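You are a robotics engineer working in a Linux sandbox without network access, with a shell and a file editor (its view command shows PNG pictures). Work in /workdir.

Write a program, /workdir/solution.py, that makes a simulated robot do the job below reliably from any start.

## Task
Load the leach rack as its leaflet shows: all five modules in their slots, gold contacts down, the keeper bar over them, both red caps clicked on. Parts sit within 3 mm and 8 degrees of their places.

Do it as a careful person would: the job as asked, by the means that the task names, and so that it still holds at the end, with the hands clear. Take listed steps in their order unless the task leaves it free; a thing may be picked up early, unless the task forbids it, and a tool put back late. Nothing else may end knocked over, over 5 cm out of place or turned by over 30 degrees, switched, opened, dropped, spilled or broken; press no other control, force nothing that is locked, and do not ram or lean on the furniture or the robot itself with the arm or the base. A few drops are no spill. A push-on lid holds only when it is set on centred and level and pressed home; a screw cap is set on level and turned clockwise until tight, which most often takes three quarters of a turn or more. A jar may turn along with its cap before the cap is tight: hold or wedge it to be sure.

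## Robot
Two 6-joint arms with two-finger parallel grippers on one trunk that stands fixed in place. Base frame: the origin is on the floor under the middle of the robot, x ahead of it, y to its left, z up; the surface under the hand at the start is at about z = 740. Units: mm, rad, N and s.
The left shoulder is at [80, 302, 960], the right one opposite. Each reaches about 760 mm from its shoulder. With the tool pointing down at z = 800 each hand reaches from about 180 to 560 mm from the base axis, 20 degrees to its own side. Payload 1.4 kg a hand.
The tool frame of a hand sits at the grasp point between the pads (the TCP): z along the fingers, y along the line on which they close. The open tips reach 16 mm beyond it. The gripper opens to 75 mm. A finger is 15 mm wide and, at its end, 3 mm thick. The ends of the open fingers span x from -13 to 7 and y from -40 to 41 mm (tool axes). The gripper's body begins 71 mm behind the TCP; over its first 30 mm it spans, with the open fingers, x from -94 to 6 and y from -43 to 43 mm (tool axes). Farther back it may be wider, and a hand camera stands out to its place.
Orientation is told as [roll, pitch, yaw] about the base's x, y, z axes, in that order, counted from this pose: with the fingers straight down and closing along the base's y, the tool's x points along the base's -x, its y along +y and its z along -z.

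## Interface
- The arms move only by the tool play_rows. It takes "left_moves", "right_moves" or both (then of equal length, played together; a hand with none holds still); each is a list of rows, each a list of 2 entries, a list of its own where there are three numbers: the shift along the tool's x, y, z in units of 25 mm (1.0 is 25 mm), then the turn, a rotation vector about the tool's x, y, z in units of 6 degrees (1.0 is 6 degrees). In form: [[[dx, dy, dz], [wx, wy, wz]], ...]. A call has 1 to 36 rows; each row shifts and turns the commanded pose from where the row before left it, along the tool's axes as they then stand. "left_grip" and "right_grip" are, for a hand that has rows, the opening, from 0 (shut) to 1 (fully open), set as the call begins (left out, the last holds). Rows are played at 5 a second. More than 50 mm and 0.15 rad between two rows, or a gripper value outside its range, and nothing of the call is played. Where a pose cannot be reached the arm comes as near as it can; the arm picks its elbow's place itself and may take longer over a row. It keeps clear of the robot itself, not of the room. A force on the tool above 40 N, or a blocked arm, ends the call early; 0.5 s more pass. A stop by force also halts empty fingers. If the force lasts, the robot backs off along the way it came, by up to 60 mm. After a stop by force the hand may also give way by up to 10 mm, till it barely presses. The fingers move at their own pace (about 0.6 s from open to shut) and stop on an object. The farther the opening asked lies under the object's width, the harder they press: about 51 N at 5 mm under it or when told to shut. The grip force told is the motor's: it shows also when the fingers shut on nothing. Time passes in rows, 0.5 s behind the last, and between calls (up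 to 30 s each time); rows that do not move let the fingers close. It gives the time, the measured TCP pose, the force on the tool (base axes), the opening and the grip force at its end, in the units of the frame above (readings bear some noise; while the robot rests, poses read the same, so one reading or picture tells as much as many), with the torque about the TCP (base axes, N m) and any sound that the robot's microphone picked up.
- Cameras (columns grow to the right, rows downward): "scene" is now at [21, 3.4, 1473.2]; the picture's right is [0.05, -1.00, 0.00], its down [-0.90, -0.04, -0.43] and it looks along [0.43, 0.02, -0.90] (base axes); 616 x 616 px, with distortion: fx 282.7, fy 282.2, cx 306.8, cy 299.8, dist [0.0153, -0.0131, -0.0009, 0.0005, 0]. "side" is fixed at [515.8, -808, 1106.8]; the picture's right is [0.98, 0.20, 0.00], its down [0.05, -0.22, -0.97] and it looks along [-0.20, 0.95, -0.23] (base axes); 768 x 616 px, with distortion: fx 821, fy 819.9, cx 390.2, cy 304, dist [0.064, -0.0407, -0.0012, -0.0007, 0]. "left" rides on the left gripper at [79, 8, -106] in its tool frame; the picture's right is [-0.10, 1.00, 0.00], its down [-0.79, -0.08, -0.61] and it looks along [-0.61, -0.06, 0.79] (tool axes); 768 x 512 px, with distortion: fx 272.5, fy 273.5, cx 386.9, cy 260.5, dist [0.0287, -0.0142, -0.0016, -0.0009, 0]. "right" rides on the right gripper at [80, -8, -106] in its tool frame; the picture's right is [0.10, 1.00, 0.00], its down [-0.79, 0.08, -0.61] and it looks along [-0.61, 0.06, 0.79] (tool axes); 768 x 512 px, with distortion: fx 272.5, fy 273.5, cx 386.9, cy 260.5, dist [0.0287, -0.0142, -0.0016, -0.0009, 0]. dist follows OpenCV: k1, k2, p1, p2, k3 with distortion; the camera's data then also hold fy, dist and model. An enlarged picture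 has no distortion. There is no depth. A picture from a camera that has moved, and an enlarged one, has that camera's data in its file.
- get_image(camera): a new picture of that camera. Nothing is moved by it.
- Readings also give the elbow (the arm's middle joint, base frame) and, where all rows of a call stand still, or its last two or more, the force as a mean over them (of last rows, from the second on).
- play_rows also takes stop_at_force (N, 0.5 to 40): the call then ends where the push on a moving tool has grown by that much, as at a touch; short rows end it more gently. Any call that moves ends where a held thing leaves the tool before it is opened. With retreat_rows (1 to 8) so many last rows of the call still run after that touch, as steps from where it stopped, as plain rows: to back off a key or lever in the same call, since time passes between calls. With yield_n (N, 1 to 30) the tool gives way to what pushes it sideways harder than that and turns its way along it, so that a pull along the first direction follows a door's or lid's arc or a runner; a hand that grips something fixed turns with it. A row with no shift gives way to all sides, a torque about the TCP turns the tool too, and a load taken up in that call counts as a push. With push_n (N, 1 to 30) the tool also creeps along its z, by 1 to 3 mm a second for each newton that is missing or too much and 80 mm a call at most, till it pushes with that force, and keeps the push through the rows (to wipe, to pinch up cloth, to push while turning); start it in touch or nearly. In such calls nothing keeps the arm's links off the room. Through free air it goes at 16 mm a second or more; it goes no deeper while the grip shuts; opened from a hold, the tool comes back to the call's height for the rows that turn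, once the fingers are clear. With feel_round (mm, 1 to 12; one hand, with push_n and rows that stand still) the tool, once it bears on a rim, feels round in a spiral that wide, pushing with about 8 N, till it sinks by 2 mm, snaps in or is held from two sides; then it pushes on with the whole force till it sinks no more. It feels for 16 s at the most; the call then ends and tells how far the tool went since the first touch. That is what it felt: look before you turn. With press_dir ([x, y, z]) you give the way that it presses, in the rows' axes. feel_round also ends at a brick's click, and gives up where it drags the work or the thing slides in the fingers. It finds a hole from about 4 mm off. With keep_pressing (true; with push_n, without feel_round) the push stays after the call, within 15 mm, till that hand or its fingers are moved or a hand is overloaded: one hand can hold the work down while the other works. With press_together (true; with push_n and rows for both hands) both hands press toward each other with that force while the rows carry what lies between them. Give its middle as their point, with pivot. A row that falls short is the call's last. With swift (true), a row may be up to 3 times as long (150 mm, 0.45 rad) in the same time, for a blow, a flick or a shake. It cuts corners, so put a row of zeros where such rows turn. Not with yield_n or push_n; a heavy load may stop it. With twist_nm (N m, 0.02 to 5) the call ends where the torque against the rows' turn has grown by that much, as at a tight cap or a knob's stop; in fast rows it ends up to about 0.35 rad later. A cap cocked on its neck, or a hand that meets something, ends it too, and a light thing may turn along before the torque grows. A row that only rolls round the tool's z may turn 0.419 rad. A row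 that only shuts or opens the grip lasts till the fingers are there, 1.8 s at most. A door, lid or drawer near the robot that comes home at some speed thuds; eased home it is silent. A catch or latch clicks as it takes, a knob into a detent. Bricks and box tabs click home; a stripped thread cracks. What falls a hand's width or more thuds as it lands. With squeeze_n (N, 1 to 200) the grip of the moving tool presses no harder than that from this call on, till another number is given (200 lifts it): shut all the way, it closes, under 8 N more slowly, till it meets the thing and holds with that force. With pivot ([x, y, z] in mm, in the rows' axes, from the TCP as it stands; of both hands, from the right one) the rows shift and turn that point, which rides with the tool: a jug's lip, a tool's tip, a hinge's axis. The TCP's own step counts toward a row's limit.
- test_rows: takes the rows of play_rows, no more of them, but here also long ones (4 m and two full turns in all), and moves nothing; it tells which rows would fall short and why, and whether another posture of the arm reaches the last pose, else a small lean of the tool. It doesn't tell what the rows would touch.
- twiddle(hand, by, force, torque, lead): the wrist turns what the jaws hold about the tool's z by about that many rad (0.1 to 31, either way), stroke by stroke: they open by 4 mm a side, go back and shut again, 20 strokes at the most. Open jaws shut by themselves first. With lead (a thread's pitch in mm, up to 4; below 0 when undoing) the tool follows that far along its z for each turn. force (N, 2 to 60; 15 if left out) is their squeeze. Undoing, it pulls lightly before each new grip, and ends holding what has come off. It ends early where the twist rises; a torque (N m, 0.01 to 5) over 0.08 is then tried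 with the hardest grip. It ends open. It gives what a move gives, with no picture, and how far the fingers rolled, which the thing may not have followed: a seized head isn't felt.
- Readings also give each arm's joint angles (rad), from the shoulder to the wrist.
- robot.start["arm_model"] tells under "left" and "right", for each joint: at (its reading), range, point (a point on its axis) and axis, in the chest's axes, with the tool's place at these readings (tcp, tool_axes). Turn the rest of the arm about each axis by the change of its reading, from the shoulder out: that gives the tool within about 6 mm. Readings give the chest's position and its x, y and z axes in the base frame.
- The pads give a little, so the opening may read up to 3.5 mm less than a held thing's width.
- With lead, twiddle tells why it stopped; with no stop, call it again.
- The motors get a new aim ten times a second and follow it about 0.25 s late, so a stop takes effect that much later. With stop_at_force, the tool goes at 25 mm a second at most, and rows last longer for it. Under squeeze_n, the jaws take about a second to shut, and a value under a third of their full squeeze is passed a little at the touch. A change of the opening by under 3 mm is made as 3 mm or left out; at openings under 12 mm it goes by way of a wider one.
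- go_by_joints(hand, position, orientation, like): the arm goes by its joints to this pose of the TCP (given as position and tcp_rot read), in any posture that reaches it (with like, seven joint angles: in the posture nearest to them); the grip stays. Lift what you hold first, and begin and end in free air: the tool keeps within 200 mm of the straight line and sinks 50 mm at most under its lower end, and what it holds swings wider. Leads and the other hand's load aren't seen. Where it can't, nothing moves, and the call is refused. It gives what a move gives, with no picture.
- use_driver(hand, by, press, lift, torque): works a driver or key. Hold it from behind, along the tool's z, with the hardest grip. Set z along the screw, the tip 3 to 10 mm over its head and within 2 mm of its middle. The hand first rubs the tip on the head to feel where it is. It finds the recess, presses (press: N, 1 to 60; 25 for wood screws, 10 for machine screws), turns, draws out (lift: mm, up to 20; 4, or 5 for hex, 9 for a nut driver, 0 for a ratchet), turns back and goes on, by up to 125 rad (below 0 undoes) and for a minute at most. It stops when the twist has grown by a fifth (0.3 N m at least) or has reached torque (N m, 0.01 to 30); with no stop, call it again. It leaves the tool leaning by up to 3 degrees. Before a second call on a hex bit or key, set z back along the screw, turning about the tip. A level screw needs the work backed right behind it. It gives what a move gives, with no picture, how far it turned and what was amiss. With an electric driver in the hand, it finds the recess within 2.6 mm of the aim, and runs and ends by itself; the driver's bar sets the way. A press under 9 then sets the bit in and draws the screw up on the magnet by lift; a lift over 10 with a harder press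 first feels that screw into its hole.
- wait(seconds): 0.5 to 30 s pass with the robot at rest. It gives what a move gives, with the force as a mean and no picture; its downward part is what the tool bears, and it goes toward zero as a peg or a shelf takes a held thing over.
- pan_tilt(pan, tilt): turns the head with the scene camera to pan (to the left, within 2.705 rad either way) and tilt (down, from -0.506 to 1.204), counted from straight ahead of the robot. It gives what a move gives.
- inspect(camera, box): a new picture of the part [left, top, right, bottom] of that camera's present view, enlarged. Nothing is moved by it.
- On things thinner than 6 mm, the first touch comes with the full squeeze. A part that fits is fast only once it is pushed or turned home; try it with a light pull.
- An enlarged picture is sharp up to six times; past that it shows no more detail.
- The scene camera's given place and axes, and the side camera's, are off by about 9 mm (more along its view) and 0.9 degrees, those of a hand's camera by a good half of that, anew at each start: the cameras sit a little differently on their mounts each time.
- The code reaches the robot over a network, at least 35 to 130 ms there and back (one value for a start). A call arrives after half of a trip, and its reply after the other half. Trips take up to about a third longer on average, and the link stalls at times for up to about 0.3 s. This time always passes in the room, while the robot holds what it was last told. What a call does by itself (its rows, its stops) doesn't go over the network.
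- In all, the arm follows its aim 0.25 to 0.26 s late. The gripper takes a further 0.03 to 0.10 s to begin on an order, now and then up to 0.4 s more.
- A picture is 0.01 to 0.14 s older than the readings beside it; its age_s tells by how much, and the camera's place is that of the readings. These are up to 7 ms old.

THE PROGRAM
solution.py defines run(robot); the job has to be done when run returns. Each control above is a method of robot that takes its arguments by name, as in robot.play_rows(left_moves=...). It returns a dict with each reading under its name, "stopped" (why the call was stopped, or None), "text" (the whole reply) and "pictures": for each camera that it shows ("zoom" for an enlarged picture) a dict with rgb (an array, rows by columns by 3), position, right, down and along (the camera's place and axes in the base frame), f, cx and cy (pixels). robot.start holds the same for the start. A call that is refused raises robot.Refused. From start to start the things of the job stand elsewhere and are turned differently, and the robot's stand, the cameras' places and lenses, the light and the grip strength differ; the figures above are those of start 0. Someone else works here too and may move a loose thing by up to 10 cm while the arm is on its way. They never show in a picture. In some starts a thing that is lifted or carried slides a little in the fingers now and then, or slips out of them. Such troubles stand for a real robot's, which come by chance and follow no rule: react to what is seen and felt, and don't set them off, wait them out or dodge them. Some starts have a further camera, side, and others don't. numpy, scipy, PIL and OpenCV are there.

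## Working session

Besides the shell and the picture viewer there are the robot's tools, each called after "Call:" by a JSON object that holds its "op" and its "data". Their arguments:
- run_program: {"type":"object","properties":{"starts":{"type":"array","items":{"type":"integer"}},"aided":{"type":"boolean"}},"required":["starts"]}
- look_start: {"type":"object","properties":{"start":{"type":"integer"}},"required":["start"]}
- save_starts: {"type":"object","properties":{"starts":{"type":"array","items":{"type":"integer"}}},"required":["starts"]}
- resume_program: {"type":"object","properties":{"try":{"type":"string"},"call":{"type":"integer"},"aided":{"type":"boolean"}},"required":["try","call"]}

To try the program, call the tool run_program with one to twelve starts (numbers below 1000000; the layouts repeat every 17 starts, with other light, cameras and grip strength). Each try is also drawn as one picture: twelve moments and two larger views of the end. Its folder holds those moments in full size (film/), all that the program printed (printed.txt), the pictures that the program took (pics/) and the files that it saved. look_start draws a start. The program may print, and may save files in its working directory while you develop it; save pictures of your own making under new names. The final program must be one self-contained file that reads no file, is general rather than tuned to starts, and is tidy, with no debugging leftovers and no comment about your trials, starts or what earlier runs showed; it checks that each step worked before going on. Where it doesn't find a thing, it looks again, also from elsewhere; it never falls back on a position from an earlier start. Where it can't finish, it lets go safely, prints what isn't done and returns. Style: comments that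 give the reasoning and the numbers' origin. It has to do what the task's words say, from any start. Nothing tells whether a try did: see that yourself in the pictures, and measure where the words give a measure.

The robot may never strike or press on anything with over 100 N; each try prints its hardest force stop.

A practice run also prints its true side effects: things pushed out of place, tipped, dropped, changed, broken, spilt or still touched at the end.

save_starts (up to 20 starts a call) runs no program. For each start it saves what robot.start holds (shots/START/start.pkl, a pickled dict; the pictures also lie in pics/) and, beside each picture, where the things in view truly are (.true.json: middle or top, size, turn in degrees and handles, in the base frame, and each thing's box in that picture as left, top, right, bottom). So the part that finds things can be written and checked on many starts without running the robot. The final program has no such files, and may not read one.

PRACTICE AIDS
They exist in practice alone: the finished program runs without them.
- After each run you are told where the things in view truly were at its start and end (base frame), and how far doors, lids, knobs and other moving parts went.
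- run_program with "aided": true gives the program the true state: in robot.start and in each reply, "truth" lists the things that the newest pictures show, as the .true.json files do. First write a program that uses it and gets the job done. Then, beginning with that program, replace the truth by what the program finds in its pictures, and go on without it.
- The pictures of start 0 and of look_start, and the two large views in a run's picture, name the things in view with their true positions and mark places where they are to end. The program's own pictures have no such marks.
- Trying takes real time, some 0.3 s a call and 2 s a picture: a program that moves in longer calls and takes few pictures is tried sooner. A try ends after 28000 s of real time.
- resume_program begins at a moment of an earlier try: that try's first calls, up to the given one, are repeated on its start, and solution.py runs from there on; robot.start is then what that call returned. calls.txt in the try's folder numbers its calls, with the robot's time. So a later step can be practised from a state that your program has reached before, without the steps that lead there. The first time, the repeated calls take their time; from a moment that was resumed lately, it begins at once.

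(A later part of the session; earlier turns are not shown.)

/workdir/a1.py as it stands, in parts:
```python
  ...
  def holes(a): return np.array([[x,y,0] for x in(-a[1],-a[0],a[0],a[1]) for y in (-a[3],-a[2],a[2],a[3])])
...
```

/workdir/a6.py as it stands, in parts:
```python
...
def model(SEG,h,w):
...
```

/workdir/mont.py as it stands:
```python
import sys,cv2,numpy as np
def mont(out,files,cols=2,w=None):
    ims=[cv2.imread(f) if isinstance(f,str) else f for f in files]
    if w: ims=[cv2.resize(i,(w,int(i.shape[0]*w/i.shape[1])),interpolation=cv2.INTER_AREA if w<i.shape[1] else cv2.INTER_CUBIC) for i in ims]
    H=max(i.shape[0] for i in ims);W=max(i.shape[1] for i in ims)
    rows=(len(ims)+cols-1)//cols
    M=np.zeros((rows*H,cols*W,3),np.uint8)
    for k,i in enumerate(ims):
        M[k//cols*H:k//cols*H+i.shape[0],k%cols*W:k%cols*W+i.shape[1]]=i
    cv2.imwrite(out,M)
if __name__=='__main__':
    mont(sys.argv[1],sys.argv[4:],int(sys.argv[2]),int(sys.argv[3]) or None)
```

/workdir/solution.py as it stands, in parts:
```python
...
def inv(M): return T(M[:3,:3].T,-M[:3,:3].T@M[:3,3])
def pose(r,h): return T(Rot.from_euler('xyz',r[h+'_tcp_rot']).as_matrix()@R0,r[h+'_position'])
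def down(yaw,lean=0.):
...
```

```bash
cd /workdir && cat > src/a_base.py <<'EOF'
import itertools

import cv2
import numpy as np
from scipy.optimize import least_squares
from scipy.spatial import ConvexHull
from scipy.spatial.transform import Rotation

DEG = np.pi / 180
X, Y, Z = np.eye(3)


class Trouble(Exception):
    """A step that cannot be finished; the text says what is amiss."""


# ---------------------------------------------------------------- poses (4 x 4, mm)

def rot(vector):
    return cv2.Rodrigues(np.asarray(vector, float))[0]


def rotvec(matrix):
    return Rotation.from_matrix(matrix).as_rotvec()


def frame(position=(0, 0, 0), rotation=None):
    pose = np.eye(4)
    pose[:3, 3] = position
    if rotation is not None:
        pose[:3, :3] = rotation
    return pose


def level(position, yaw):
    return frame(position, rot(Z * yaw))


def inverse(pose):
    return frame(-pose[:3, :3].T @ pose[:3, 3], pose[:3, :3].T)


def apply(pose, points):
    return np.asarray(points, float) @ pose[:3, :3].T + pose[:3, 3]


def shifted(pose, shift):
    return frame(shift) @ pose


def nudged(pose, step):
    """The pose after a shift step[:3] and a turn step[3:] in its own axes."""
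    return pose @ frame(step[:3], rot(step[3:]))


def gap(a, b):
    """The step that takes pose a to pose b."""
    step = inverse(a) @ b
    return np.r_[step[:3, 3], rotvec(step[:3, :3])]


def yaw_of(pose):
    return np.arctan2(pose[1, 0], pose[0, 0])


def unit(vectors):
    return vectors / np.linalg.norm(vectors, axis=-1, keepdims=True)


def pointing_down(yaw, lean):
    """Tool axes; a lean below zero tips the wrist toward the hand camera's side."""
    return rot(Z * yaw) @ np.diag([-1.0, 1.0, -1.0]) @ rot(Y * lean)

EOF
cat > src/b_view.py <<'EOF'

# ---------------------------------------------------------------- pictures

def given_pose(picture):
    axes = np.array([picture["right"], picture["down"], picture["along"]]).T
    return frame(picture["position"], Rotation.from_matrix(axes).as_matrix())


class View:
    """A picture with its lens and the best known pose of its camera."""

    def __init__(self, picture, pose):
        self.rgb = picture["rgb"].astype(np.float32)
        self.size = np.array(self.rgb.shape[1::-1])
        self.focal = np.array([picture["f"], picture.get("fy", picture["f"])], float)
        self.centre = np.array([picture["cx"], picture["cy"]], float)
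        self.dist = np.array(picture.get("dist", np.zeros(5)), float)
        self.pose = pose

    @property
    def eye(self):
        return self.pose[:3, 3]

    def pixels(self, points, pose=None):
        pose = self.pose if pose is None else pose
        local = (np.asarray(points, float) - pose[:3, 3]) @ pose[:3, :3]
        depth = np.maximum(local[..., 2], 1.0)
        x, y = local[..., 0] / depth, local[..., 1] / depth
        k1, k2, p1, p2, k3 = self.dist
        r = np.minimum(x * x + y * y, 3.5)      # the lens model holds only inside the picture
        radial = 1 + r * (k1 + r * (k2 + r * k3))
        bent = np.stack([x * radial + 2 * p1 * x * y + p2 * (r + 2 * x * x),
                         y * radial + 2 * p2 * x * y + p1 * (r + 2 * y * y)], -1)
        return bent * self.focal + self.centre

    def on_plane(self, pixels, z):
        """Where the rays through these pixels reach height z."""
        lens = np.array([[self.focal[0], 0, self.centre[0]], [0, self.focal[1], self.centre[1]], [0, 0, 1]])
        flat = cv2.undistortPoints(np.asarray(pixels, float).reshape(-1, 1, 2), lens, self.dist)[:, 0]
        rays = np.c_[flat, np.ones(len(flat))] @ self.pose[:3, :3].T
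        return self.eye + rays * ((z - self.eye[2]) / np.minimum(rays[:, 2], -1e-3))[:, None]

    def inside(self, pixels, margin=2):
        return np.all((pixels > margin) & (pixels < self.size - 1 - margin), axis=-1)

    def scale(self, points):
        """Pixels to a millimetre at these points."""
        return self.focal[0] / np.maximum((np.asarray(points) - self.eye) @ self.pose[:3, 2], 1.0)

    def normals(self, points, directions, pose=None):
        """Pixels of points on edges, and the edges' normals in the picture."""
        pixels = self.pixels(points, pose)
        along = unit(self.pixels(points + 0.1 * directions, pose) - pixels + 1e-12)
        return pixels, np.c_[along[:, 1], -along[:, 0]]


def sample(image, pixels):
    flat = pixels.reshape(-1, 2).astype(np.float32)
    padded = np.vstack([flat, np.zeros((1000 - len(flat) % 1000, 2), np.float32)])     # remap wants a grid
    values = cv2.remap(image, padded.reshape(-1, 1000, 2), None, cv2.INTER_LINEAR,
                       borderMode=cv2.BORDER_REPLICATE)
    return values.reshape((-1,) + image.shape[2:])[:len(flat)].reshape(pixels.shape[:-1] + image.shape[2:])


def steepest_rise(image, pixels, normals, reach):
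    """Along each normal, the place where the image rises most, and by how much in a pixel."""
    steps = np.arange(-reach - 0.5, reach + 0.51, 0.5)
    profile = sample(image, pixels[:, None] + normals[:, None] * steps[:, None])
    rise = profile[:, 2:] - profile[:, :-2]
    best = np.clip(rise.argmax(1), 1, rise.shape[1] - 2)
    before, peak, after = (rise[np.arange(len(rise)), best + k] for k in (-1, 0, 1))
    between = np.clip(0.5 * (before - after) / np.minimum(before - 2 * peak + after, -1e-6), -1, 1)
    return pixels + normals * (steps[1:-1][best] + 0.5 * between)[:, None], peak


# ---------------------------------------------------------------- hand camera against its fingers

# The hand cameras as designed (tool frame); the true mounts differ by some millimetres.
MOUNTS = {"left": frame([79.66, 7.98, -106.26], rot([-0.4968, -0.5475, 1.60134])),
          "right": frame([79.47, -7.68, -106.93], rot([-0.53363, -0.4838, 1.41516]))}

# Edges of the fingers that the hand camera sees, measured in its pictures: both ends as
# (x, distance from the pad's face, z), the finger that has the edge (0 both, 1 the plain one,
# 2 the one with the toothed rail), the side on which the background lies, and the sample count.
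FINGER_EDGES = [((7.0, 2.84, 14.03), (7.06, 6.57, -7.21), 0, 1, 8),
                ((7.27, 7.13, -12.03), (7.32, 20.02, -42.99), 0, 1, 14),
                ((1.07, 0.24, 15.53), (-5.1, 0.15, 14.71), 0, -1, 3),
                ((-7.96, -0.12, 10.96), (-35.25, 1.25, -19.78), 0, -1, 12),
                ((3.01, 24.68, -62.82), (-24.01, 24.38, -62.97), 1, 1, 10),
                ((5.96, 24.19, -57.98), (5.75, 24.36, -66.98), 2, 1, 4),
                ((1.98, 25.31, -69.63), (-15.04, 25.3, -69.62), 2, 1, 6),
                ((7.89, -27.0, -64.73), (7.74, -17.0, -64.63), 2, 1, 5),
                ((6.39, 0.62, 15.26), (4.39, 0.02, 15.26), 0, -1, 1)]
FULL_OPENING = 75.0


def find_mount(side, pictures):
    """The hand camera's pose in the tool frame, from the outline of the open fingers."""
    points, directions = [], []
    for (start, end, owner, sense, count), finger in itertools.product(FINGER_EDGES, (-1, 1)):
        if owner in (0, 1 if (finger < 0) == (side == "left") else 2):
            line = np.linspace(start, end, 2 * count + 1)[1::2]
            points.append((line + Y * FULL_OPENING / 2) * [1, finger, 1])
            directions += [unit(np.subtract(end, start) * [1, finger, 1]) * sense * finger] * count
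    points, directions = np.vstack(points), np.array(directions)

    # Over several pictures the background averages out, while the dark fingers stay.
    view = View(pictures[0], MOUNTS[side])
    mean = np.mean([p["rgb"] for p in pictures], axis=0).astype(np.float32)
    grey = cv2.cvtColor(mean, cv2.COLOR_RGB2GRAY)
    soft = cv2.GaussianBlur(np.log(grey + 15), (0, 0), 2.5)
    slope = np.dstack([cv2.Sobel(soft, -1, 1, 0), cv2.Sobel(soft, -1, 0, 1)]) / 8
    shifts = np.array(list(itertools.product(np.arange(-18, 18.1, 1.5), repeat=3)))
    normals = view.normals(points, directions)[1]
    tried = view.pixels(points - shifts[:, None])
    score = np.clip((sample(slope, tried) * normals).sum(-1), -0.02, 0.05).mean(1)
    score -= 0.03 * sample(np.log(grey + 15) + mean.std(-1) / 8, tried - 4 * normals).mean(1)

    def mount(x):
        return frame(MOUNTS[side][:3, 3] + x[:3], rot(x[3:]) @ MOUNTS[side][:3, :3])

    x = np.r_[shifts[score.argmax()], 0, 0, 0]
    grey = cv2.GaussianBlur(grey, (0, 0), 0.7)
    for reach in (8, 6, 4, 2.5):
        pixels, normals = view.normals(points, directions, mount(x))
        edges, rise = steepest_rise(grey, pixels, normals, reach)

        def misfit(x):
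            across = ((view.pixels(points, mount(x)) - edges) * normals).sum(1)
            return np.r_[across[rise > 4] / (reach / 8), x[:3] / 6, x[3:] / 0.005]

        x = least_squares(misfit, x, loss="cauchy").x
    return mount(x)


# ---------------------------------------------------------------- the rack by its drain holes

PLATE_Z = 756.0     # the top at about 740, plus the board and the rack's plate of 8 mm each
# Rack frame: origin in the middle of the plate's top, x from post to post, the slots along y.
HOLES = np.array([[x, y, 0] for x in (-33, -11, 11, 33) for y in (-48, -16, 16, 48)], float)
HOLE_WIDTH = 8.0


def dark_spots(view, middle):
    """Centres of the dark ellipses that have about the size of a drain hole near that place."""
    grey = cv2.cvtColor(view.rgb, cv2.COLOR_RGB2GRAY)
    width = HOLE_WIDTH * view.scale(middle)
    kernel = np.ones((int(2 * width) | 1,) * 2, np.uint8)
    ratio = grey / (cv2.morphologyEx(cv2.GaussianBlur(grey, (0, 0), 1), cv2.MORPH_CLOSE, kernel) + 1)
    dark = cv2.resize(ratio, None, fx=3, fy=3, interpolation=cv2.INTER_CUBIC) < 0.68
    spots = []
    for contour in cv2.findContours(dark.astype(np.uint8), cv2.RETR_LIST, cv2.CHAIN_APPROX_NONE)[0]:
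        if len(contour) < 20:
            continue
        centre, (short, long), angle = cv2.fitEllipse(contour)
        if short > 0.45 * long and 0.6 < long / 3 / width < 1.7:
            spokes = (contour[:, 0] - centre) @ rot(Z * angle * DEG)[:2, :2] / [short / 2, long / 2]
            if np.linalg.norm(spokes, axis=1).std() < 0.06:
                spots.append((np.array(centre) - 1) / 3)
    return np.array(spots).reshape(-1, 2)


def rack_by_holes(view, middle):
    """The rack's pose as this view sees it, or None without at least 13 of its 16 holes."""
    spots = dark_spots(view, middle)
    if len(spots) < 13:
        return None
    places = view.on_plane(spots, middle[2])
    best, rack = 0, None
    # Any two spots 22 mm apart may be neighbours in a row of holes.
    for a, b in itertools.permutations(places, 2):
        if abs(np.linalg.norm(b - a) - 22) < 3 and b[0] > a[0]:
            turn = rot(Z * np.arctan2(b[1] - a[1], b[0] - a[0]))
            for hole in HOLES[:12]:
                apart = np.linalg.norm((HOLES - hole) @ turn.T + a - places[:, None], axis=2).min(0)
                score = np.maximum(7 - apart, 0).sum()
                if score > best:
                    best, rack = score, frame(a - turn @ hole, turn)
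    if rack is None:
        return None
    for tolerance in (7, 3, 1):
        apart = np.linalg.norm(view.pixels(apply(rack, HOLES)) - spots[:, None], axis=2)
        seen = apart.min(0) < tolerance * view.scale(rack[:3, 3])
        if seen.sum() < (8 if tolerance > 1 else 13):
            return None
        matched = spots[apart.argmin(0)[seen]]

        def misfit(step):
            off = view.pixels(apply(nudged(rack, step), HOLES[seen])) - matched
            return np.r_[off.ravel() / 0.15, step[3:5] / 0.05]

        rack = nudged(rack, least_squares(misfit, np.zeros(6), loss="soft_l1").x)
    return rack

EOF
cat > src/c_arm.py <<'EOF'

# ---------------------------------------------------------------- arms

JOINTS = [0, 1, 3, 4, 5, 6]     # the third of the seven listed joints is a dummy


class Chain:
    """Kinematics of one arm, from the start's arm_model."""

    def __init__(self, model, chest):
        self.zero = np.array(model["at"])[JOINTS]
        self.low, self.high = np.array(model["range"])[JOINTS].T
        self.points = apply(chest, np.array(model["point"])[JOINTS])
        self.axes = unit(np.array(model["axis"])[JOINTS]) @ chest[:3, :3].T
        self.tool = chest @ frame(model["tcp"], Rotation.from_matrix(np.array(model["tool_axes"]).T).as_matrix())

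    def links(self, q):
        """The tool's pose, and a point on each joint's axis with that axis."""
        pose, points, axes = np.eye(4), [], []
        for point, axis, angle in zip(self.points, self.axes, q - self.zero):
            points.append(pose[:3, :3] @ point + pose[:3, 3])
            axes.append(pose[:3, :3] @ axis)
            turn = rot(axis * angle)
            pose = pose @ frame(point - turn @ point, turn)
        return pose @ self.tool, np.array(points), np.array(axes)

    def pose(self, q):
        return self.links(q)[0]

    def jacobian(self, q):
        pose, points, axes = self.links(q)
        return pose, np.vstack([np.cross(axes, pose[:3, 3] - points).T, axes.T])

    def solve(self, goal, q):
        """Joint angles for that pose by damped steps from q, and the error left in mm."""
        weight = np.array([1, 1, 1, 200, 200, 200.0])
        for _ in range(40):
            pose, jacobian = self.jacobian(q)
            error = np.r_[goal[:3, 3] - pose[:3, 3], rotvec(goal[:3, :3] @ pose[:3, :3].T)] * weight
            left = np.linalg.norm(error)
            if left < 0.005:
                break
            jacobian *= weight[:, None]
            step = np.linalg.solve(jacobian.T @ jacobian + np.eye(6) * (1 + 5 * left), jacobian.T @ error)
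            q = np.clip(q + step * min(1, 0.4 / np.abs(step).max()), self.low, self.high)
        return q, left


# A joint comes to rest this far short of its aim (rad), on the side that it came from.
FRICTION_LAG = np.array([0.005, 0.018, 0.009, 0.009, 0.009, 0.007])
ROW_MM, ROW_RAD = 40.0, 0.13    # under the limits of a row, 50 mm and 0.15 rad


class Arm:
    """One arm. Poses are true ones: the motors' angles plus offsets found with the hand camera."""

    def __init__(self, robot, side):
        self.robot, self.side = robot, side
        self.sign = 1 if side == "left" else -1
        start = robot.start
        chest = frame(start["chest position"], Rotation.from_matrix(np.array(start["chest axes"]).T).as_matrix())
        self.chain = Chain(start["arm_model"][side], chest)
        self.offsets = np.zeros(6)
        self.mount = MOUNTS[side]
        self.lens = View(start["pictures"][side], self.mount)
        self.lag = {1: FRICTION_LAG.copy(), -1: -FRICTION_LAG}      # by the side a joint comes from
        self.take_reading(start)
        self.aim = self.motors.copy()
        self.command = self.chain.pose(self.aim)

    def take_reading(self, reply):
        self.reply = reply
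        turn = Rotation.from_euler("xyz", reply[self.side + "_tcp_rot"]).as_matrix() @ pointing_down(0, 0)
        read = frame(reply[self.side + "_position"], turn)
        self.motors = self.chain.solve(read, np.array(reply[self.side + "_joint angles"])[JOINTS])[0]
        self.opening = reply[self.side + "_grip_width"]

    @property
    def pose(self):
        return self.chain.pose(self.motors + self.offsets)

    def angles(self, goal, near=None):
        """Motor angles that truly put the tool there."""
        q, error = self.chain.solve(goal, (self.motors if near is None else near) + self.offsets)
        if error > 3:
            raise Trouble(f"the {self.side} arm does not reach {goal[:3, 3].round()}")
        return q - self.offsets

    def play(self, aims, opening=None, **options):
        """Play rows through these motor angles; long legs are cut into rows of allowed length."""
        rows = []
        for aim in aims:
            count = 1
            while True:
                poses = [self.command] + [self.chain.pose(q) for q in np.linspace(self.aim, aim, count + 1)[1:]]
                steps = np.array([gap(a, b) for a, b in zip(poses, poses[1:])])
                excess = max(np.linalg.norm(steps[:, :3], axis=1).max() / ROW_MM,
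                             np.linalg.norm(steps[:, 3:], axis=1).max() / ROW_RAD)
                if excess <= 1:
                    break
                count = int(count * excess) + 1
            rows += [[list(step[:3] / 25), list(step[3:] / (6 * DEG))] for step in steps]
            self.aim, self.command = np.array(aim), poses[-1]
        if opening is not None:
            options[self.side + "_grip"] = opening / FULL_OPENING
        for first in range(0, len(rows), 36):
            self.take_reading(self.robot.play_rows(**{self.side + "_moves": rows[first:first + 36]}, **options))
            if self.reply["stopped"]:
                self.aim = self.motors.copy()
                self.command = self.chain.pose(self.aim)
                return False
        return True

    def grip(self, opening, **options):
        return self.play([self.aim], opening, **options)

    def line(self, start, shift, count):
        """Motor angles along a straight shift from the angles start, in count legs."""
        pose, path = self.chain.pose(start + self.offsets), [start]
        for part in np.arange(1, count + 1) / count:
            path.append(self.angles(shifted(pose, shift * part), path[-1]))
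        return path[1:]

    def crossing(self, end, height):
        """Motor angles for the way up to that height, across, and down to the angles end."""
        def raised(q):
            rise = height - self.chain.pose(q + self.offsets)[2, 3]
            return [q] + (self.line(q, Z * rise, int(rise / 30) + 1) if rise > 1 else [])

        up, down = raised(self.aim), raised(end)
        across = []
        for q in np.linspace(up[-1], down[-1], int(np.abs(down[-1] - up[-1]).max() / 0.12) + 2)[1:-1]:
            across.append(raised(q)[-1])
        return up[1:] + across + down[::-1]

    def approach(self, goal, run_up=30.0, height=None, trim=0.0, opening=None):
        """Come down on the goal so that every joint arrives from a known side, with its lag allowed for."""
        target = self.angles(goal)
        lead = self.angles(shifted(goal, Z * run_up), target) - target
        sides = np.where(lead < -0.002, -1, 1)
        lag = np.where(sides > 0, self.lag[1], self.lag[-1])
        end = target - lag - trim
        extra = sides * np.maximum(2 * FRICTION_LAG + 0.012 - np.abs(lead), 0)
        top = end + lead + extra
        if height is None:
            height = self.chain.pose(top + self.offsets)[2, 3]
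        path = self.crossing(top, height) + [top, end + lead * 2 / 3 + extra / 2, end + lead / 3 + extra / 6, end]
        if not self.play(path, opening):
            raise Trouble(f"the {self.side} arm was stopped: {self.reply['stopped']}")
        error = self.motors - target
        for side in (1, -1):
            self.lag[side] += np.where(sides == side, 0.4 * np.clip(error, -0.01, 0.01), 0)
        return error

    def picture(self, points=None):
        """A view from the hand camera, enlarged round these points if any are given."""
        if points is None:
            picture = self.robot.get_image(camera=self.side)["pictures"][self.side]
        else:
            box = zoom_box(self.lens, self.pose @ self.mount, points)
            picture = self.robot.inspect(camera=self.side, box=box)["pictures"]["zoom"]
        self.motors = self.chain.solve(given_pose(picture) @ inverse(MOUNTS[self.side]), self.motors)[0]
        self.last_picture = picture
        return View(picture, self.pose @ self.mount)


def zoom_box(lens, pose, points):
    """A box round the points with the picture's proportions, enlarging by six at the most."""
    pixels = np.clip(lens.pixels(points, pose), 0, lens.size)
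    low, high = pixels.min(0), pixels.max(0)
    size = lens.size * np.clip(((high - low) / lens.size).max(), 1 / 6, 1)
    corner = np.clip((low + high - size) / 2, 0, lens.size - size)
    return [int(v) for v in np.r_[corner, corner + size]]


class Head:
    """The scene camera, turned once toward the work and then left still."""

    def __init__(self, robot):
        self.robot = robot
        self.error = np.eye(4)

    def turn_to(self, point):
        toward = point - np.array(self.robot.start["pictures"]["scene"]["position"])
        tilt = np.arctan2(-toward[2], np.hypot(*toward[:2]))
        self.robot.pan_tilt(pan=float(np.arctan2(toward[1], toward[0])), tilt=float(min(tilt, 1.2)))
        picture = self.robot.get_image(camera="scene")["pictures"]["scene"]
        self.lens = View(picture, given_pose(picture))

    def picture(self, points):
        box = zoom_box(self.lens, self.lens.pose @ self.error, points)
        picture = self.robot.inspect(camera="scene", box=box)["pictures"]["zoom"]
        return View(picture, given_pose(picture) @ self.error)


def square(middle, half):
    return np.asarray(middle) + np.array([[1, 1, 0], [1, -1, 0], [-1, 1, 0], [-1, -1, 0]]) * half

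EOF
cat > src/d_cal.py <<'EOF'

# ---------------------------------------------------------------- the job

class Job:
    def __init__(self, robot):
        self.robot = robot
        self.arms = [Arm(robot, "left"), Arm(robot, "right")]
        self.head = Head(robot)
        self.rack = None

    def park(self, arm):
        """Beside the board and well over the things there, out of the scene camera's way."""
        goal = frame([270, arm.sign * 430, 970], pointing_down(arm.sign * 20 * DEG, 0))
        arm.play(arm.crossing(arm.angles(goal, arm.chain.zero), 900))

    def search_rack(self):
        for x, y in itertools.product((460, 330, 600), (0, 200, -200)):
            middle = np.array([x, y, PLATE_Z])
            view = self.head.picture(square(middle, 170))
            rack = rack_by_holes(view, middle)
            if rack is not None:
                view = self.head.picture(square(rack[:3, 3], 100))
                rack = rack_by_holes(view, rack[:3, 3])
            if rack is not None:
                return rack
        raise Trouble("the rack is not to be seen")

    def calibrate(self):
        seen = self.search_rack()
        guess = level(seen[:3, 3], yaw_of(seen))
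        sights = []

        def solve():
            def misfit(x):
                rack = level(guess[:3, 3] + x[12:15], yaw_of(guess) + x[15])
                off = [gap(rack, self.arms[i].chain.pose(q + x[6 * i:6 * i + 6]) @ self.arms[i].mount @ in_camera)
                       for i, q, in_camera in sights]
                return np.r_[(np.array(off) / [0.7, 0.7, 0.7, 0.003, 0.003, 0.003]).ravel(),
                             x[:12] / 0.03, x[12:15] / 15, x[15] / 0.02]

            s = least_squares(misfit, np.zeros(16), x_scale="jac")
            x = s.x
            self.arms[0].offsets, self.arms[1].offsets = x[:6], x[6:12]
            self.rack = level(guess[:3, 3] + x[12:15], yaw_of(guess) + x[15])
            return s

        self.rack = guess
        for index, arm in enumerate(self.arms):
            pictures = []
            for yaw, lean, distance in ((0, -10, 260), (-90, -10, 220), (-45, -30, 200), (-90, -30, 190),
                                        (30, -15, 200), (0, -30, 190), (-45, 5, 200)):
                turn = pointing_down(arm.sign * yaw * DEG, lean * DEG)
                # 14 degrees off the fingers' line is the middle of the camera's free view.
                spot = arm.mount[:3, 3] + distance * (rot(-Y * 14 * DEG) @ Z)
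                goal = frame(self.rack[:3, 3] - turn @ spot, turn)
                q, error = arm.chain.solve(shifted(goal, Z * 30), arm.chain.zero)
                if error > 0.1 or q[2] < 0.35:
                    continue
                arm.approach(goal, height=900, opening=FULL_OPENING)
                view = arm.picture()
                pictures.append(arm.last_picture)
                rack = rack_by_holes(view, self.rack[:3, 3])
                print(arm.side, yaw, lean, goal[:3, 3].round(), q.round(2), None if rack is None else gap(self.rack, rack).round(3))
                if rack is not None:
                    sights.append((index, arm.motors, inverse(view.pose) @ rack))
                    solve()
            arm.mount = find_mount(arm.side, pictures)
            s = solve()
            print(gap(MOUNTS[arm.side], arm.mount).round(3), s.x.round(3))
            self.park(arm)
        print((s.fun[:-16].reshape(-1, 6) * [.7, .7, .7, .17, .17, .17]).round(2))
        # the scene camera
        step = least_squares(lambda x: np.r_[gap(self.rack, self.head.lens.pose @ nudged(np.eye(4), x) @ inverse(self.head.lens.pose) @ seen) / [.2, .2, 1, .01, .01, .002], x / [8, 8, 12, .015, .015, .015]], np.zeros(6)).x
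        self.head.error = nudged(np.eye(4), step)
        print('head', step.round(3), 'rack', self.rack[:3, 3], yaw_of(self.rack) / DEG)

EOF
cat > src/z_dev.py <<'EOF'

# ---- dev logging
import pickle as _pk, traceback as _tb
np.set_printoptions(suppress=True, precision=3, linewidth=170)
NOTES = []
def note(tag, **kw): NOTES.append(dict(tag=tag, call=len(_Rec.log), **kw))
class _Rec:
    log = []
    def __init__(s, r): s._r = r; s.start = r.start; s.Refused = r.Refused; s.truth = r.start.get('truth')
    def __getattr__(s, n):
        f = getattr(s._r, n)
        def g(**kw):
            r = f(**kw); _Rec.log.append((n, kw, r))
            if r.get('truth'): s.truth = r['truth']
            if r.get('stopped'): print('  [stopped]', len(_Rec.log), n, r['stopped'])
            return r
        return g
_run = run
def run(robot):
    try: _run(_Rec(robot))
    except Exception: print(_tb.format_exc())
    _pk.dump(dict(start=robot.start, calls=_Rec.log, notes=NOTES), open('log.pkl', 'wb'))
EOF
cat > e6.py <<'EOF'
def run(robot):
    job=Job(robot)
    for a in job.arms: job.park(a)
    job.head.turn_to(np.array([460,0,PLATE_Z]))
    job.calibrate()
    R=job.rack
    for y in (-200,0,200):
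        note('survey',view=job.head.picture(square(R[:3,3]+[-30,y,0],140)))
    tr=robot.start['truth'];tr=tr['things'] if isinstance(tr,dict) else tr
    rk=[t for t in tr if t['name']=='leach rack'][0]
    print('true rack',rk['centre'])
    off=R[:3,3]-np.r_[rk['centre'][:2],756]
    L=job.arms[0]
    for k,(y,sx) in enumerate(((135,-44),(180,0))):
        M=level(R[:3,3]+[-30,y,-7],yaw_of(R))
        grasp=frame([-20,0,33],pointing_down(0,-15*DEG))   # tool in module
        for dz in (90,45):
            print(L.approach(shifted(M@grasp,Z*dz),height=880 if dz>50 else None,opening=40)*1e3)
            note('pre',view=L.picture(),M=M)
        print(L.approach(M@grasp,run_up=40)*1e3, gap(M@grasp,L.pose))
        note('at',view=L.picture(),M=M)
        L.grip(0);print(L.opening,L.reply['left_finger_force'],gap(M@grasp,L.pose))
        held=inverse(L.pose)@M
        note('shut',view=L.picture(),M=M)
        S=R@level([sx,0,0],-90*DEG)
        goal=shifted(S,Z*19)@inverse(held)
        for i in range(3):
            e=L.approach(goal,height=870 if i==0 else None)
            print('hover',e*1e3,gap(shifted(S,Z*19),L.pose@held))
            note('hover',view=L.picture(),M=L.pose@held,R=R,tool=L.pose,w=L.opening)
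        note('hoverz',view=L.picture(np.vstack([apply(L.pose@held,[[-67,0,30],[-67,0,0]]),apply(R,HOLES)])),M=L.pose@held,R=R,tool=L.pose,w=L.opening)
        note('hovers',view=job.head.picture(square(R[:3,3]+[0,0,15],95)),M=L.pose@held,R=R,tool=L.pose,w=L.opening)
        for q in L.line(L.aim,-Z*21,3):
            L.play([q]);print('down',gap(S,L.pose@held),L.reply['left_contact_force'])
        note('in',view=L.picture(),M=L.pose@held,R=R,tool=L.pose,w=L.opening)
        L.grip(14)
        L.play(L.line(L.aim,Z*50,3))
        note('after',view=L.picture(),M=S,R=R,tool=L.pose,w=L.opening)
    job.park(L)
    note('end',view=job.head.picture(square(R[:3,3]+[0,0,15],95)),R=R)
EOF
sed -i "s/def note(tag, \*\*kw): NOTES.append(dict(tag=tag, call=len(_Rec.log), \*\*kw))/def note(tag, **kw):\n    if 'view' in kw: kw['pose'] = kw.pop('view').pose; kw['pic'] = list(_Rec.log[-1][2]['pictures'].values())[0]\n    NOTES.append(dict(tag=tag, call=len(_Rec.log), **kw))/" src/z_dev.py
cat src/a_base.py src/b_view.py src/c_arm.py src/d_cal.py e6.py src/z_dev.py > solution.py; python -c "import solution"
```

```text
(no output)
```

Call:
{"op": "run_program", "data": {"starts": [0], "aided": true}}

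```text
start 0: the program ran to its end; ended at 115 s after 77 calls; force stops 0; side effects: none; picture: runs/010_start0/film.png
truly, at the start (base frame, mm): scrap module middle [390.0, 205.0, 764.0], turned 0.0 degrees; laptop scrap module middle [430.0, -60.0, 763.0], turned 0.0 degrees; scrap module middle [390.0, 250.0, 764.0], turned 0.0 degrees; laptop scrap module middle [430.0, -105.0, 763.0], turned 0.0 degrees; scrap module middle [390.0, 295.0, 764.0], turned 0.0 degrees; keeper bar middle [275.0, -80.0, 762.0], turned -7.0 degrees; post cap middle [358.0, -68.0, 756.0], turned 126.0 degrees; post cap middle [308.0, 134.0, 757.0], turned 171.0 degrees; folded scrub top middle [409.0, -374.0, 769.0], turned -89.0 degrees; folded scrub top middle [426.0, -369.0, 749.0], turned -91.0 degrees; blue scrub top middle [420.0, 535.0, 758.0], its own corners (two of the hem, then the upper outer ends) [[337.0, 731.0, 742.0], [204.0, 380.0, 741.0], [512.0, 314.0, 741.0], [481.0, 813.0, 747.0]], the middle of its top edge [535.0, 536.0, 752.0], 38% lying open; rack kit board middle [390.0, 70.0, 749.0], turned -90.0 degrees; leach rack middle [420.0, 70.0, 776.0], turned -90.0 degrees
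truly, at the end (base frame, mm): scrap module middle [374.0, 75.0, 779.0], turned -88.0 degrees; laptop scrap module middle [430.0, -60.0, 763.0], turned 0.0 degrees; scrap module middle [412.0, 78.0, 772.0], turned -82.0 degrees; laptop scrap module middle [430.0, -105.0, 763.0], turned 0.0 degrees; scrap module middle [390.0, 295.0, 764.0], turned 0.0 degrees; keeper bar middle [275.0, -80.0, 762.0], turned -7.0 degrees; post cap middle [358.0, -68.0, 756.0], turned 126.0 degrees; post cap middle [308.0, 134.0, 757.0], turned 171.0 degrees; folded scrub top middle [409.0, -374.0, 769.0], turned -89.0 degrees; blue scrub top middle [420.0, 535.0, 758.0], its own corners (two of the hem, then the upper outer ends) [[337.0, 731.0, 742.0], [204.0, 380.0, 741.0], [512.0, 314.0, 740.0], [481.0, 813.0, 747.0]], the middle of its top edge [535.0, 536.0, 752.0], 38% lying open; folded scrub top middle [426.0, -369.0, 749.0], turned -91.0 degrees; rack kit board middle [390.0, 70.0, 749.0], turned -90.0 degrees; leach rack middle [420.0, 70.0, 776.0], turned -90.0 degrees
 0.68 1.38 0.95 1.8  1.04] [ -9.45  -11.475  -1.388  -0.      0.004   0.001]
left 0 -30 [428.  56. 809.] [0.65 0.52 1.77 0.42 1.88 0.58] [-7.231 -3.276  3.08  -0.001  0.001  0.005]
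[ 0.43   5.093 12.247 -0.006 -0.001 -0.003] [ 0.006  0.002  0.001 -0.016  0.036 -0.022 -0.     0.     0.    -0.    -0.     0.     4.68  12.572  0.601 -0.007]
right -45 -30 [408.  67. 847.] [0.81 0.65 1.42 0.55 1.59 0.03] None
right -90 -30 [417.  64. 840.] [ 0.73  0.77  1.22  0.79  1.19 -0.77] None
right 0 -30 [415.  81. 840.] [0.89 0.83 1.1  0.86 1.97 0.82] [ 11.144 -23.219  -5.547  -0.087   0.061  -0.01 ]
[-4.162 -4.465 -7.914  0.008 -0.005  0.005] [-0.025 -0.007  0.001 -0.008  0.035 -0.026  0.042 -0.015  0.004 -0.096  0.001 -0.    10.534 24.571  4.038  0.019]
[[-0.14  0.29  0.41 -0.12  0.05 -0.02]
 [ 0.58  0.05  0.32 -0.05  0.05 -0.09]
 [-0.48  0.06 -0.24  0.05 -0.08 -0.02]
 [-0.08 -0.55 -0.65  0.04 -0.04  0.2 ]
 [ 0.14  0.2   0.17 -0.1   0.11 -0.05]]
head [-2.306 -4.588  3.699  0.008 -0.027 -0.005] rack [430.633  85.217 759.45 ] 1.2118456144834526
true rack [420.0, 70.0, 776.0]
[ 0.11  -2.414  5.841 -6.244  2.509  0.707]
[ 1.132  4.736 -1.179 -0.648  0.597  0.166]
[ 3.395  2.086 -1.129  0.201  5.338  0.26 ] [ 0.115 -0.252  0.404 -0.005 -0.     0.003]
2.2 50.8 [ 1.718  0.156  2.117  0.     0.008 -0.003]
hover [-1.261  0.062  0.786  0.075  0.844  0.285] [-0.737  0.065 -0.224 -0.     0.001  0.002]
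hover [-1.623  0.919  1.804 -1.095 -2.182  2.564] [-0.469 -0.47  -0.704 -0.003 -0.001  0.004]
hover [-1.649  2.905 -2.388  2.154 -3.938 -0.653] [ 0.06  -0.169 -0.49  -0.004 -0.002  0.   ]
down [-0.002 -0.205 15.837 -0.002 -0.003  0.   ] [-1.5, 0.5, 4.4]
down [ 0.464 -0.195 14.974 -0.002 -0.005  0.   ] [1.4, -1.6, 10.0]
down [ 0.494  0.002 14.303 -0.    -0.006  0.002] [-0.8, -0.2, 11.8]
[-1.458  2.877 -1.618  1.995 -3.749 -1.967]
[ 0.026  0.499  0.947 -1.546  1.409  0.292]
[ 1.311 -3.32   7.148 -6.89   2.18   1.421] [ 0.788 -0.026  0.098 -0.001 -0.003 -0.   ]
2.2 51.4 [ 1.42   0.578  0.877 -0.002  0.002 -0.002]
hover [ 1.611 -0.988 -3.152  2.392  5.628  0.333] [-0.049  0.845  1.029  0.004  0.004 -0.001]
hover [-1.96  -5.252  4.525 -1.812 -4.489  1.599] [-0.069 -0.334  1.153 -0.    -0.005  0.003]
hover [-1.708  0.16  -2.353  0.777  0.734  0.777] [-0.434  1.014  0.483  0.001 -0.     0.003]
down [-0.522  0.674 15.978  0.    -0.     0.001] [-0.7, -0.4, 3.5]
down [-0.317  0.579 15.678  0.    -0.     0.001] [-1.6, -0.3, 7.4]
down [-0.213  0.543 15.184  0.001 -0.     0.003] [0.1, -0.6, 10.5]
```

```bash
cd /workdir && ls runs && head -30 runs/010_start0/printed.txt; cat > dv2.py <<'EOF'
import pickle,glob,sys,cv2,numpy as np
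from mont import mont
np.set_printoptions(suppress=True,precision=3,linewidth=170)
def rdir(n=None,k=0):
    return sorted(glob.glob('runs/*'))[-1] if n is None else (sorted(glob.glob(f'runs/{n:03d}_*'))[k] if k<=0 else f'runs/{n:03d}_start{k}')
def load(n=None,k=0): return pickle.load(open(rdir(n,k)+'/log.pkl','rb'))
def bgr(p):
    if 'pic' in p: p=p['pic']
    return np.ascontiguousarray(p['rgb'][:,:,::-1])
def allpics(D): return [(i+1,n,kw,list(r['pictures'].values())[0]) for i,(n,kw,r) in enumerate(D['calls']) if n in('get_image','inspect')]
EOF
python -c "
from dv2 import *
D=load(10);P=allpics(D)
print([(p[0],p[2].get('camera')) for p in P])
mont('v/a.png',[bgr(p[3]) for p in P if p[2]['camera']!='scene'][:12],3,600)
"
```

```text
002_start0
003_start0
004_start0
005_start0
006_start17
007_start15
007_start17
007_start9
008_start0
008_start16
008_start33
008_start34
010_start0
left 0 -10 [411.  53. 902.] [0.59 0.64 1.14 1.21 1.67 0.59] [-18.527   8.81    5.296  -0.024   0.038   0.013]
left -90 -10 [405.  64. 871.] [ 0.63  0.6   1.34  1.1   1.43 -0.94] [14.837 13.372  0.731  0.007 -0.006 -0.002]
left -45 -30 [411.  85. 827.] [ 0.52  0.35  1.96  0.32  1.44 -0.23] None
left -90 -30 [420.  89. 819.] [ 0.43  0.51  1.72  0.67  1.1  -1.08] None
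left 30 -15 [439.  76. 828.] [0.54 0.68 1.38 0.95 1.8  1.04] [ -9.45  -11.475  -1.388  -0.      0.004   0.001]
left 0 -30 [428.  56. 809.] [0.65 0.52 1.77 0.42 1.88 0.58] [-7.231 -3.276  3.08  -0.001  0.001  0.005]
[ 0.43   5.093 12.247 -0.006 -0.001 -0.003] [ 0.006  0.002  0.001 -0.016  0.036 -0.022 -0.     0.     0.    -0.    -0.     0.     4.68  12.572  0.601 -0.007]
right -45 -30 [408.  67. 847.] [0.81 0.65 1.42 0.55 1.59 0.03] None
right -90 -30 [417.  64. 840.] [ 0.73  0.77  1.22  0.79  1.19 -0.77] None
right 0 -30 [415.  81. 840.] [0.89 0.83 1.1  0.86 1.97 0.82] [ 11.144 -23.219  -5.547  -0.087   0.061  -0.01 ]
[-4.162 -4.465 -7.914  0.008 -0.005  0.005] [-0.025 -0.007  0.001 -0.008  0.035 -0.026  0.042 -0.015  0.004 -0.096  0.001 -0.    10.534 24.571  4.038  0.019]
[[-0.14  0.29  0.41 -0.12  0.05 -0.02]
 [ 0.58  0.05  0.32 -0.05  0.05 -0.09]
 [-0.48  0.06 -0.24  0.05 -0.08 -0.02]
 [-0.08 -0.55 -0.65  0.04 -0.04  0.2 ]
 [ 0.14  0.2   0.17 -0.1   0.11 -0.05]]
head [-2.306 -4.588  3.699  0.008 -0.027 -0.005] rack [430.633  85.217 759.45 ] 1.2118456144834526
true rack [420.0, 70.0, 776.0]
[ 0.11  -2.414  5.841 -6.244  2.509  0.707]
[ 1.132  4.736 -1.179 -0.648  0.597  0.166]
[ 3.395  2.086 -1.129  0.201  5.338  0.26 ] [ 0.115 -0.252  0.404 -0.005 -0.     0.003]
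2.2 50.8 [ 1.718  0.156  2.117  0.     0.008 -0.003]
hover [-1.261  0.062  0.786  0.075  0.844  0.285] [-0.737  0.065 -0.224 -0.     0.001  0.002]
hover [-1.623  0.919  1.804 -1.095 -2.182  2.564] [-0.469 -0.47  -0.704 -0.003 -0.001  0.004]
hover [-1.649  2.905 -2.388  2.154 -3.938 -0.653] [ 0.06  -0.169 -0.49  -0.004 -0.002  0.   ]
down [-0.002 -0.205 15.837 -0.002 -0.003  0.   ] [-1.5, 0.5, 4.4]
down [ 0.464 -0.195 14.974 -0.002 -0.005  0.   ] [1.4, -1.6, 10.0]
down [ 0.494  0.002 14.303 -0.    -0.006  0.002] [-0.8, -0.2, 11.8]
[-1.458  2.877 -1.618  1.995 -3.749 -1.967]
[ 0.026  0.499  0.947 -1.546  1.409  0.292]
[(4, 'scene'), (5, 'scene'), (6, 'scene'), (8, 'left'), (10, 'left'), (12, 'left'), (14, 'left'), (16, 'left'), (18, 'left'), (21, 'right'), (23, 'right'), (25, 'right'), (27, 'scene'), (28, 'scene'), (29, 'scene'), (31, 'left'), (33, 'left'), (35, 'left'), (37, 'left'), (39, 'left'), (41, 'left'), (43, 'left'), (44, 'left'), (45, 'scene'), (49, 'left'), (52, 'left'), (54, 'left'), (56, 'left'), (58, 'left'), (60, 'left'), (62, 'left'), (64, 'left'), (66, 'left'), (67, 'left'), (68, 'scene'), (72, 'left'), (75, 'left'), (77, 'scene')]
```

View /workdir/v/a.png

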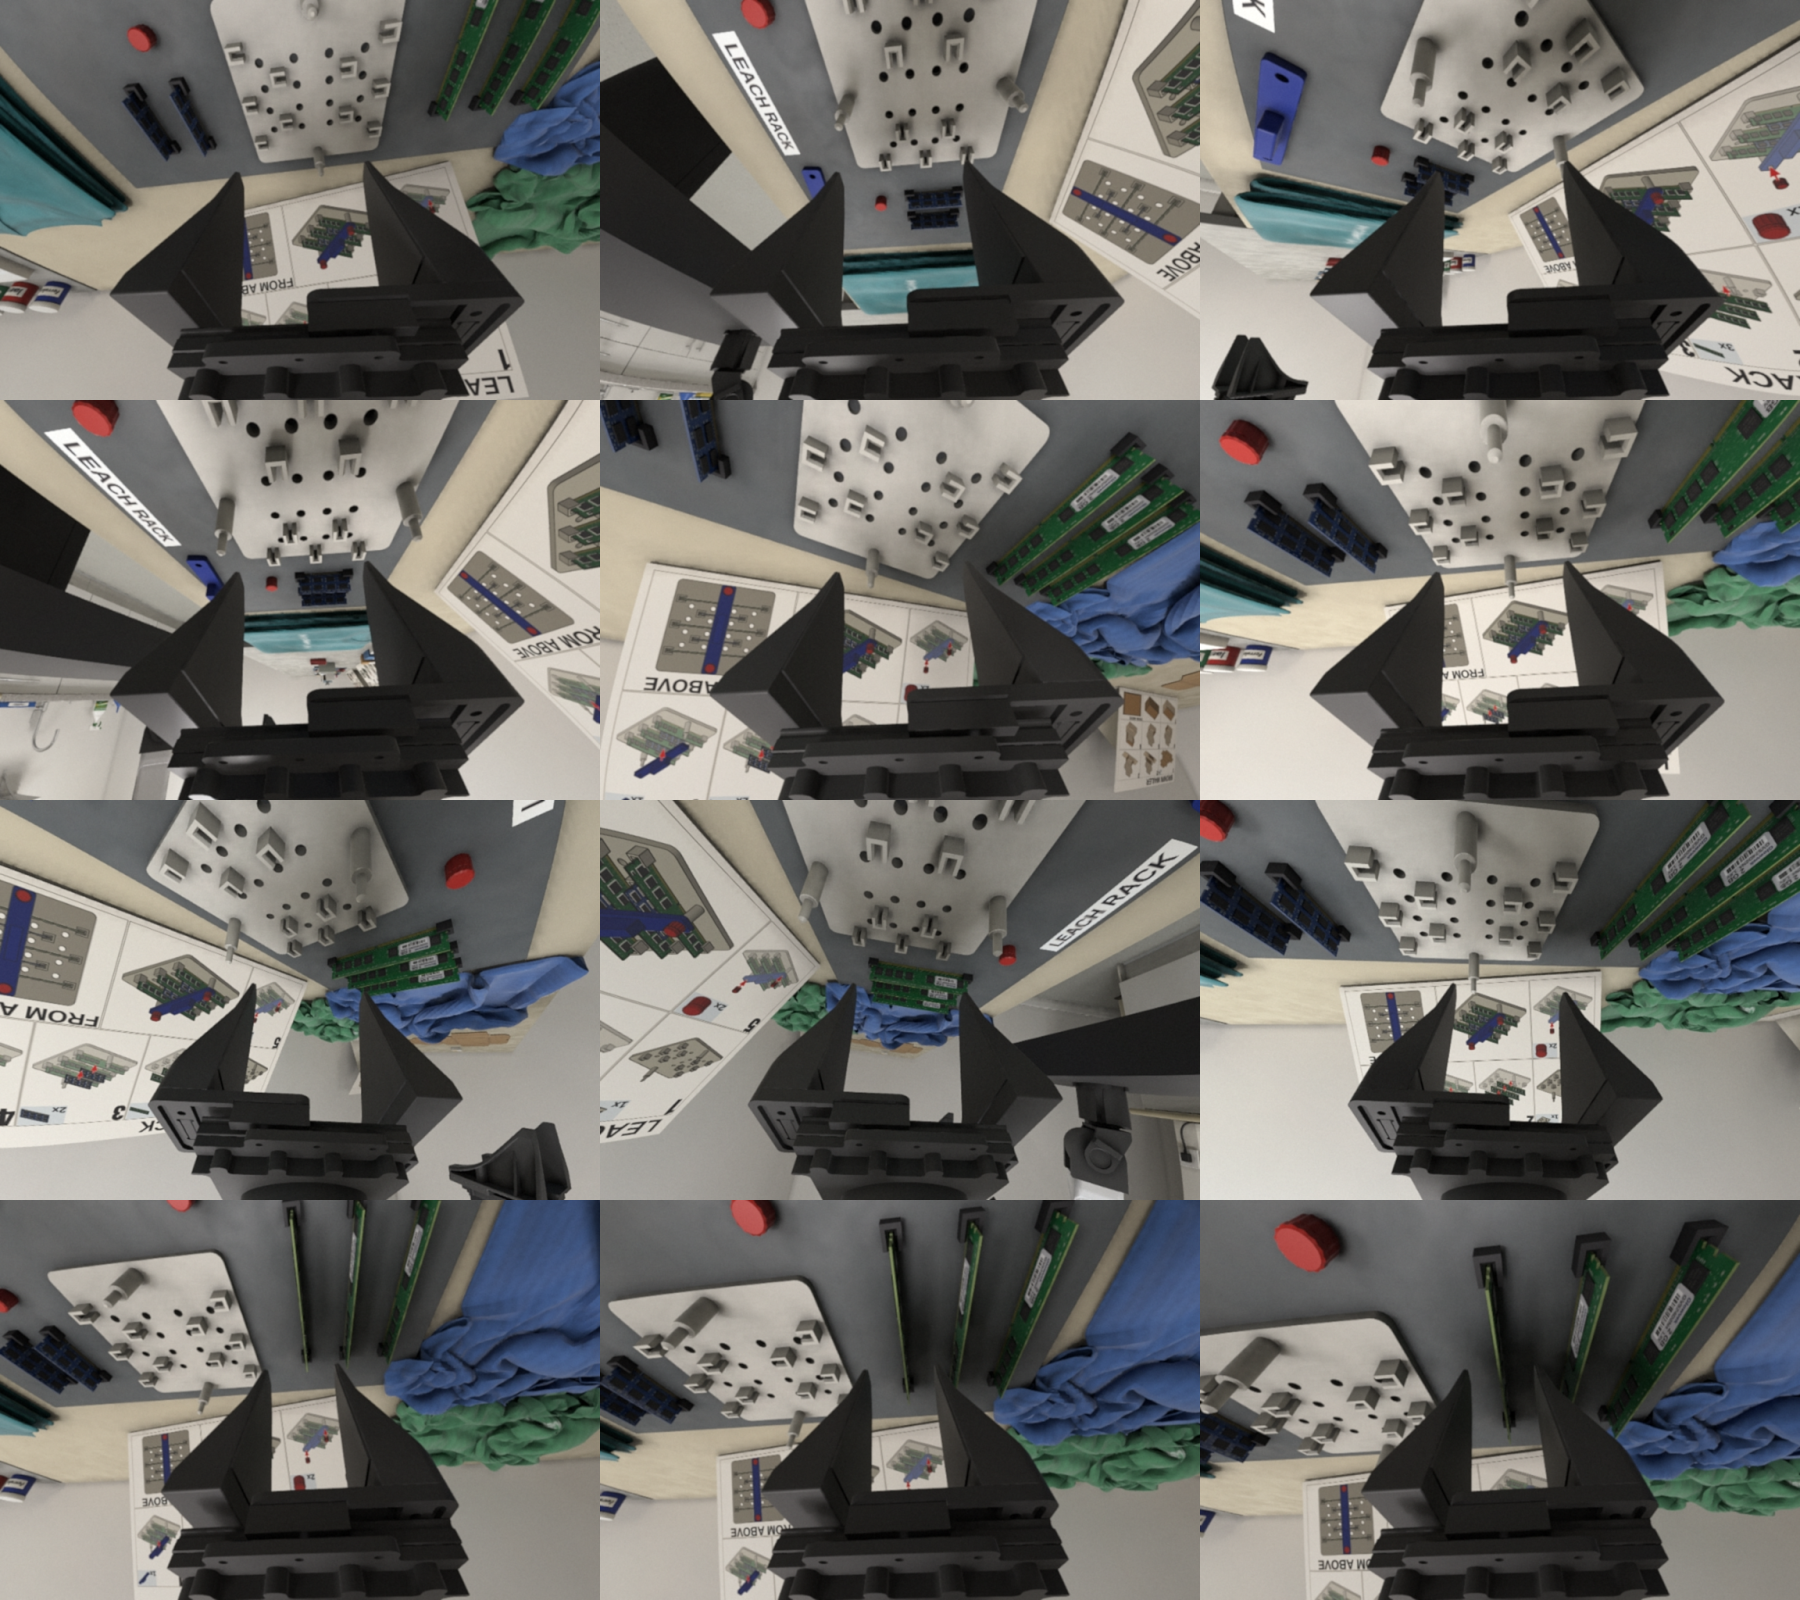

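```bash
cd /workdir && python -c "
from dv2 import *
D=load(10);N=D['notes']
print([n['tag'] for n in N])
g=lambda t,k=0:bgr([n for n in N if n['tag']==t][k])
mont('v/a.png',[g('shut'),g('hover',2),g('hoverz'),g('in'),g('hoverz',1),g('after',1)],2)
mont('v/b.png',[g('survey',0),g('survey',1),g('survey',2),g('hovers',0),g('hovers',1),g('end')],3)
"
```

```text
['survey', 'survey', 'survey', 'pre', 'pre', 'at', 'shut', 'hover', 'hover', 'hover', 'hoverz', 'hovers', 'in', 'after', 'pre', 'pre', 'at', 'shut', 'hover', 'hover', 'hover', 'hoverz', 'hovers', 'in', 'after', 'end']
```

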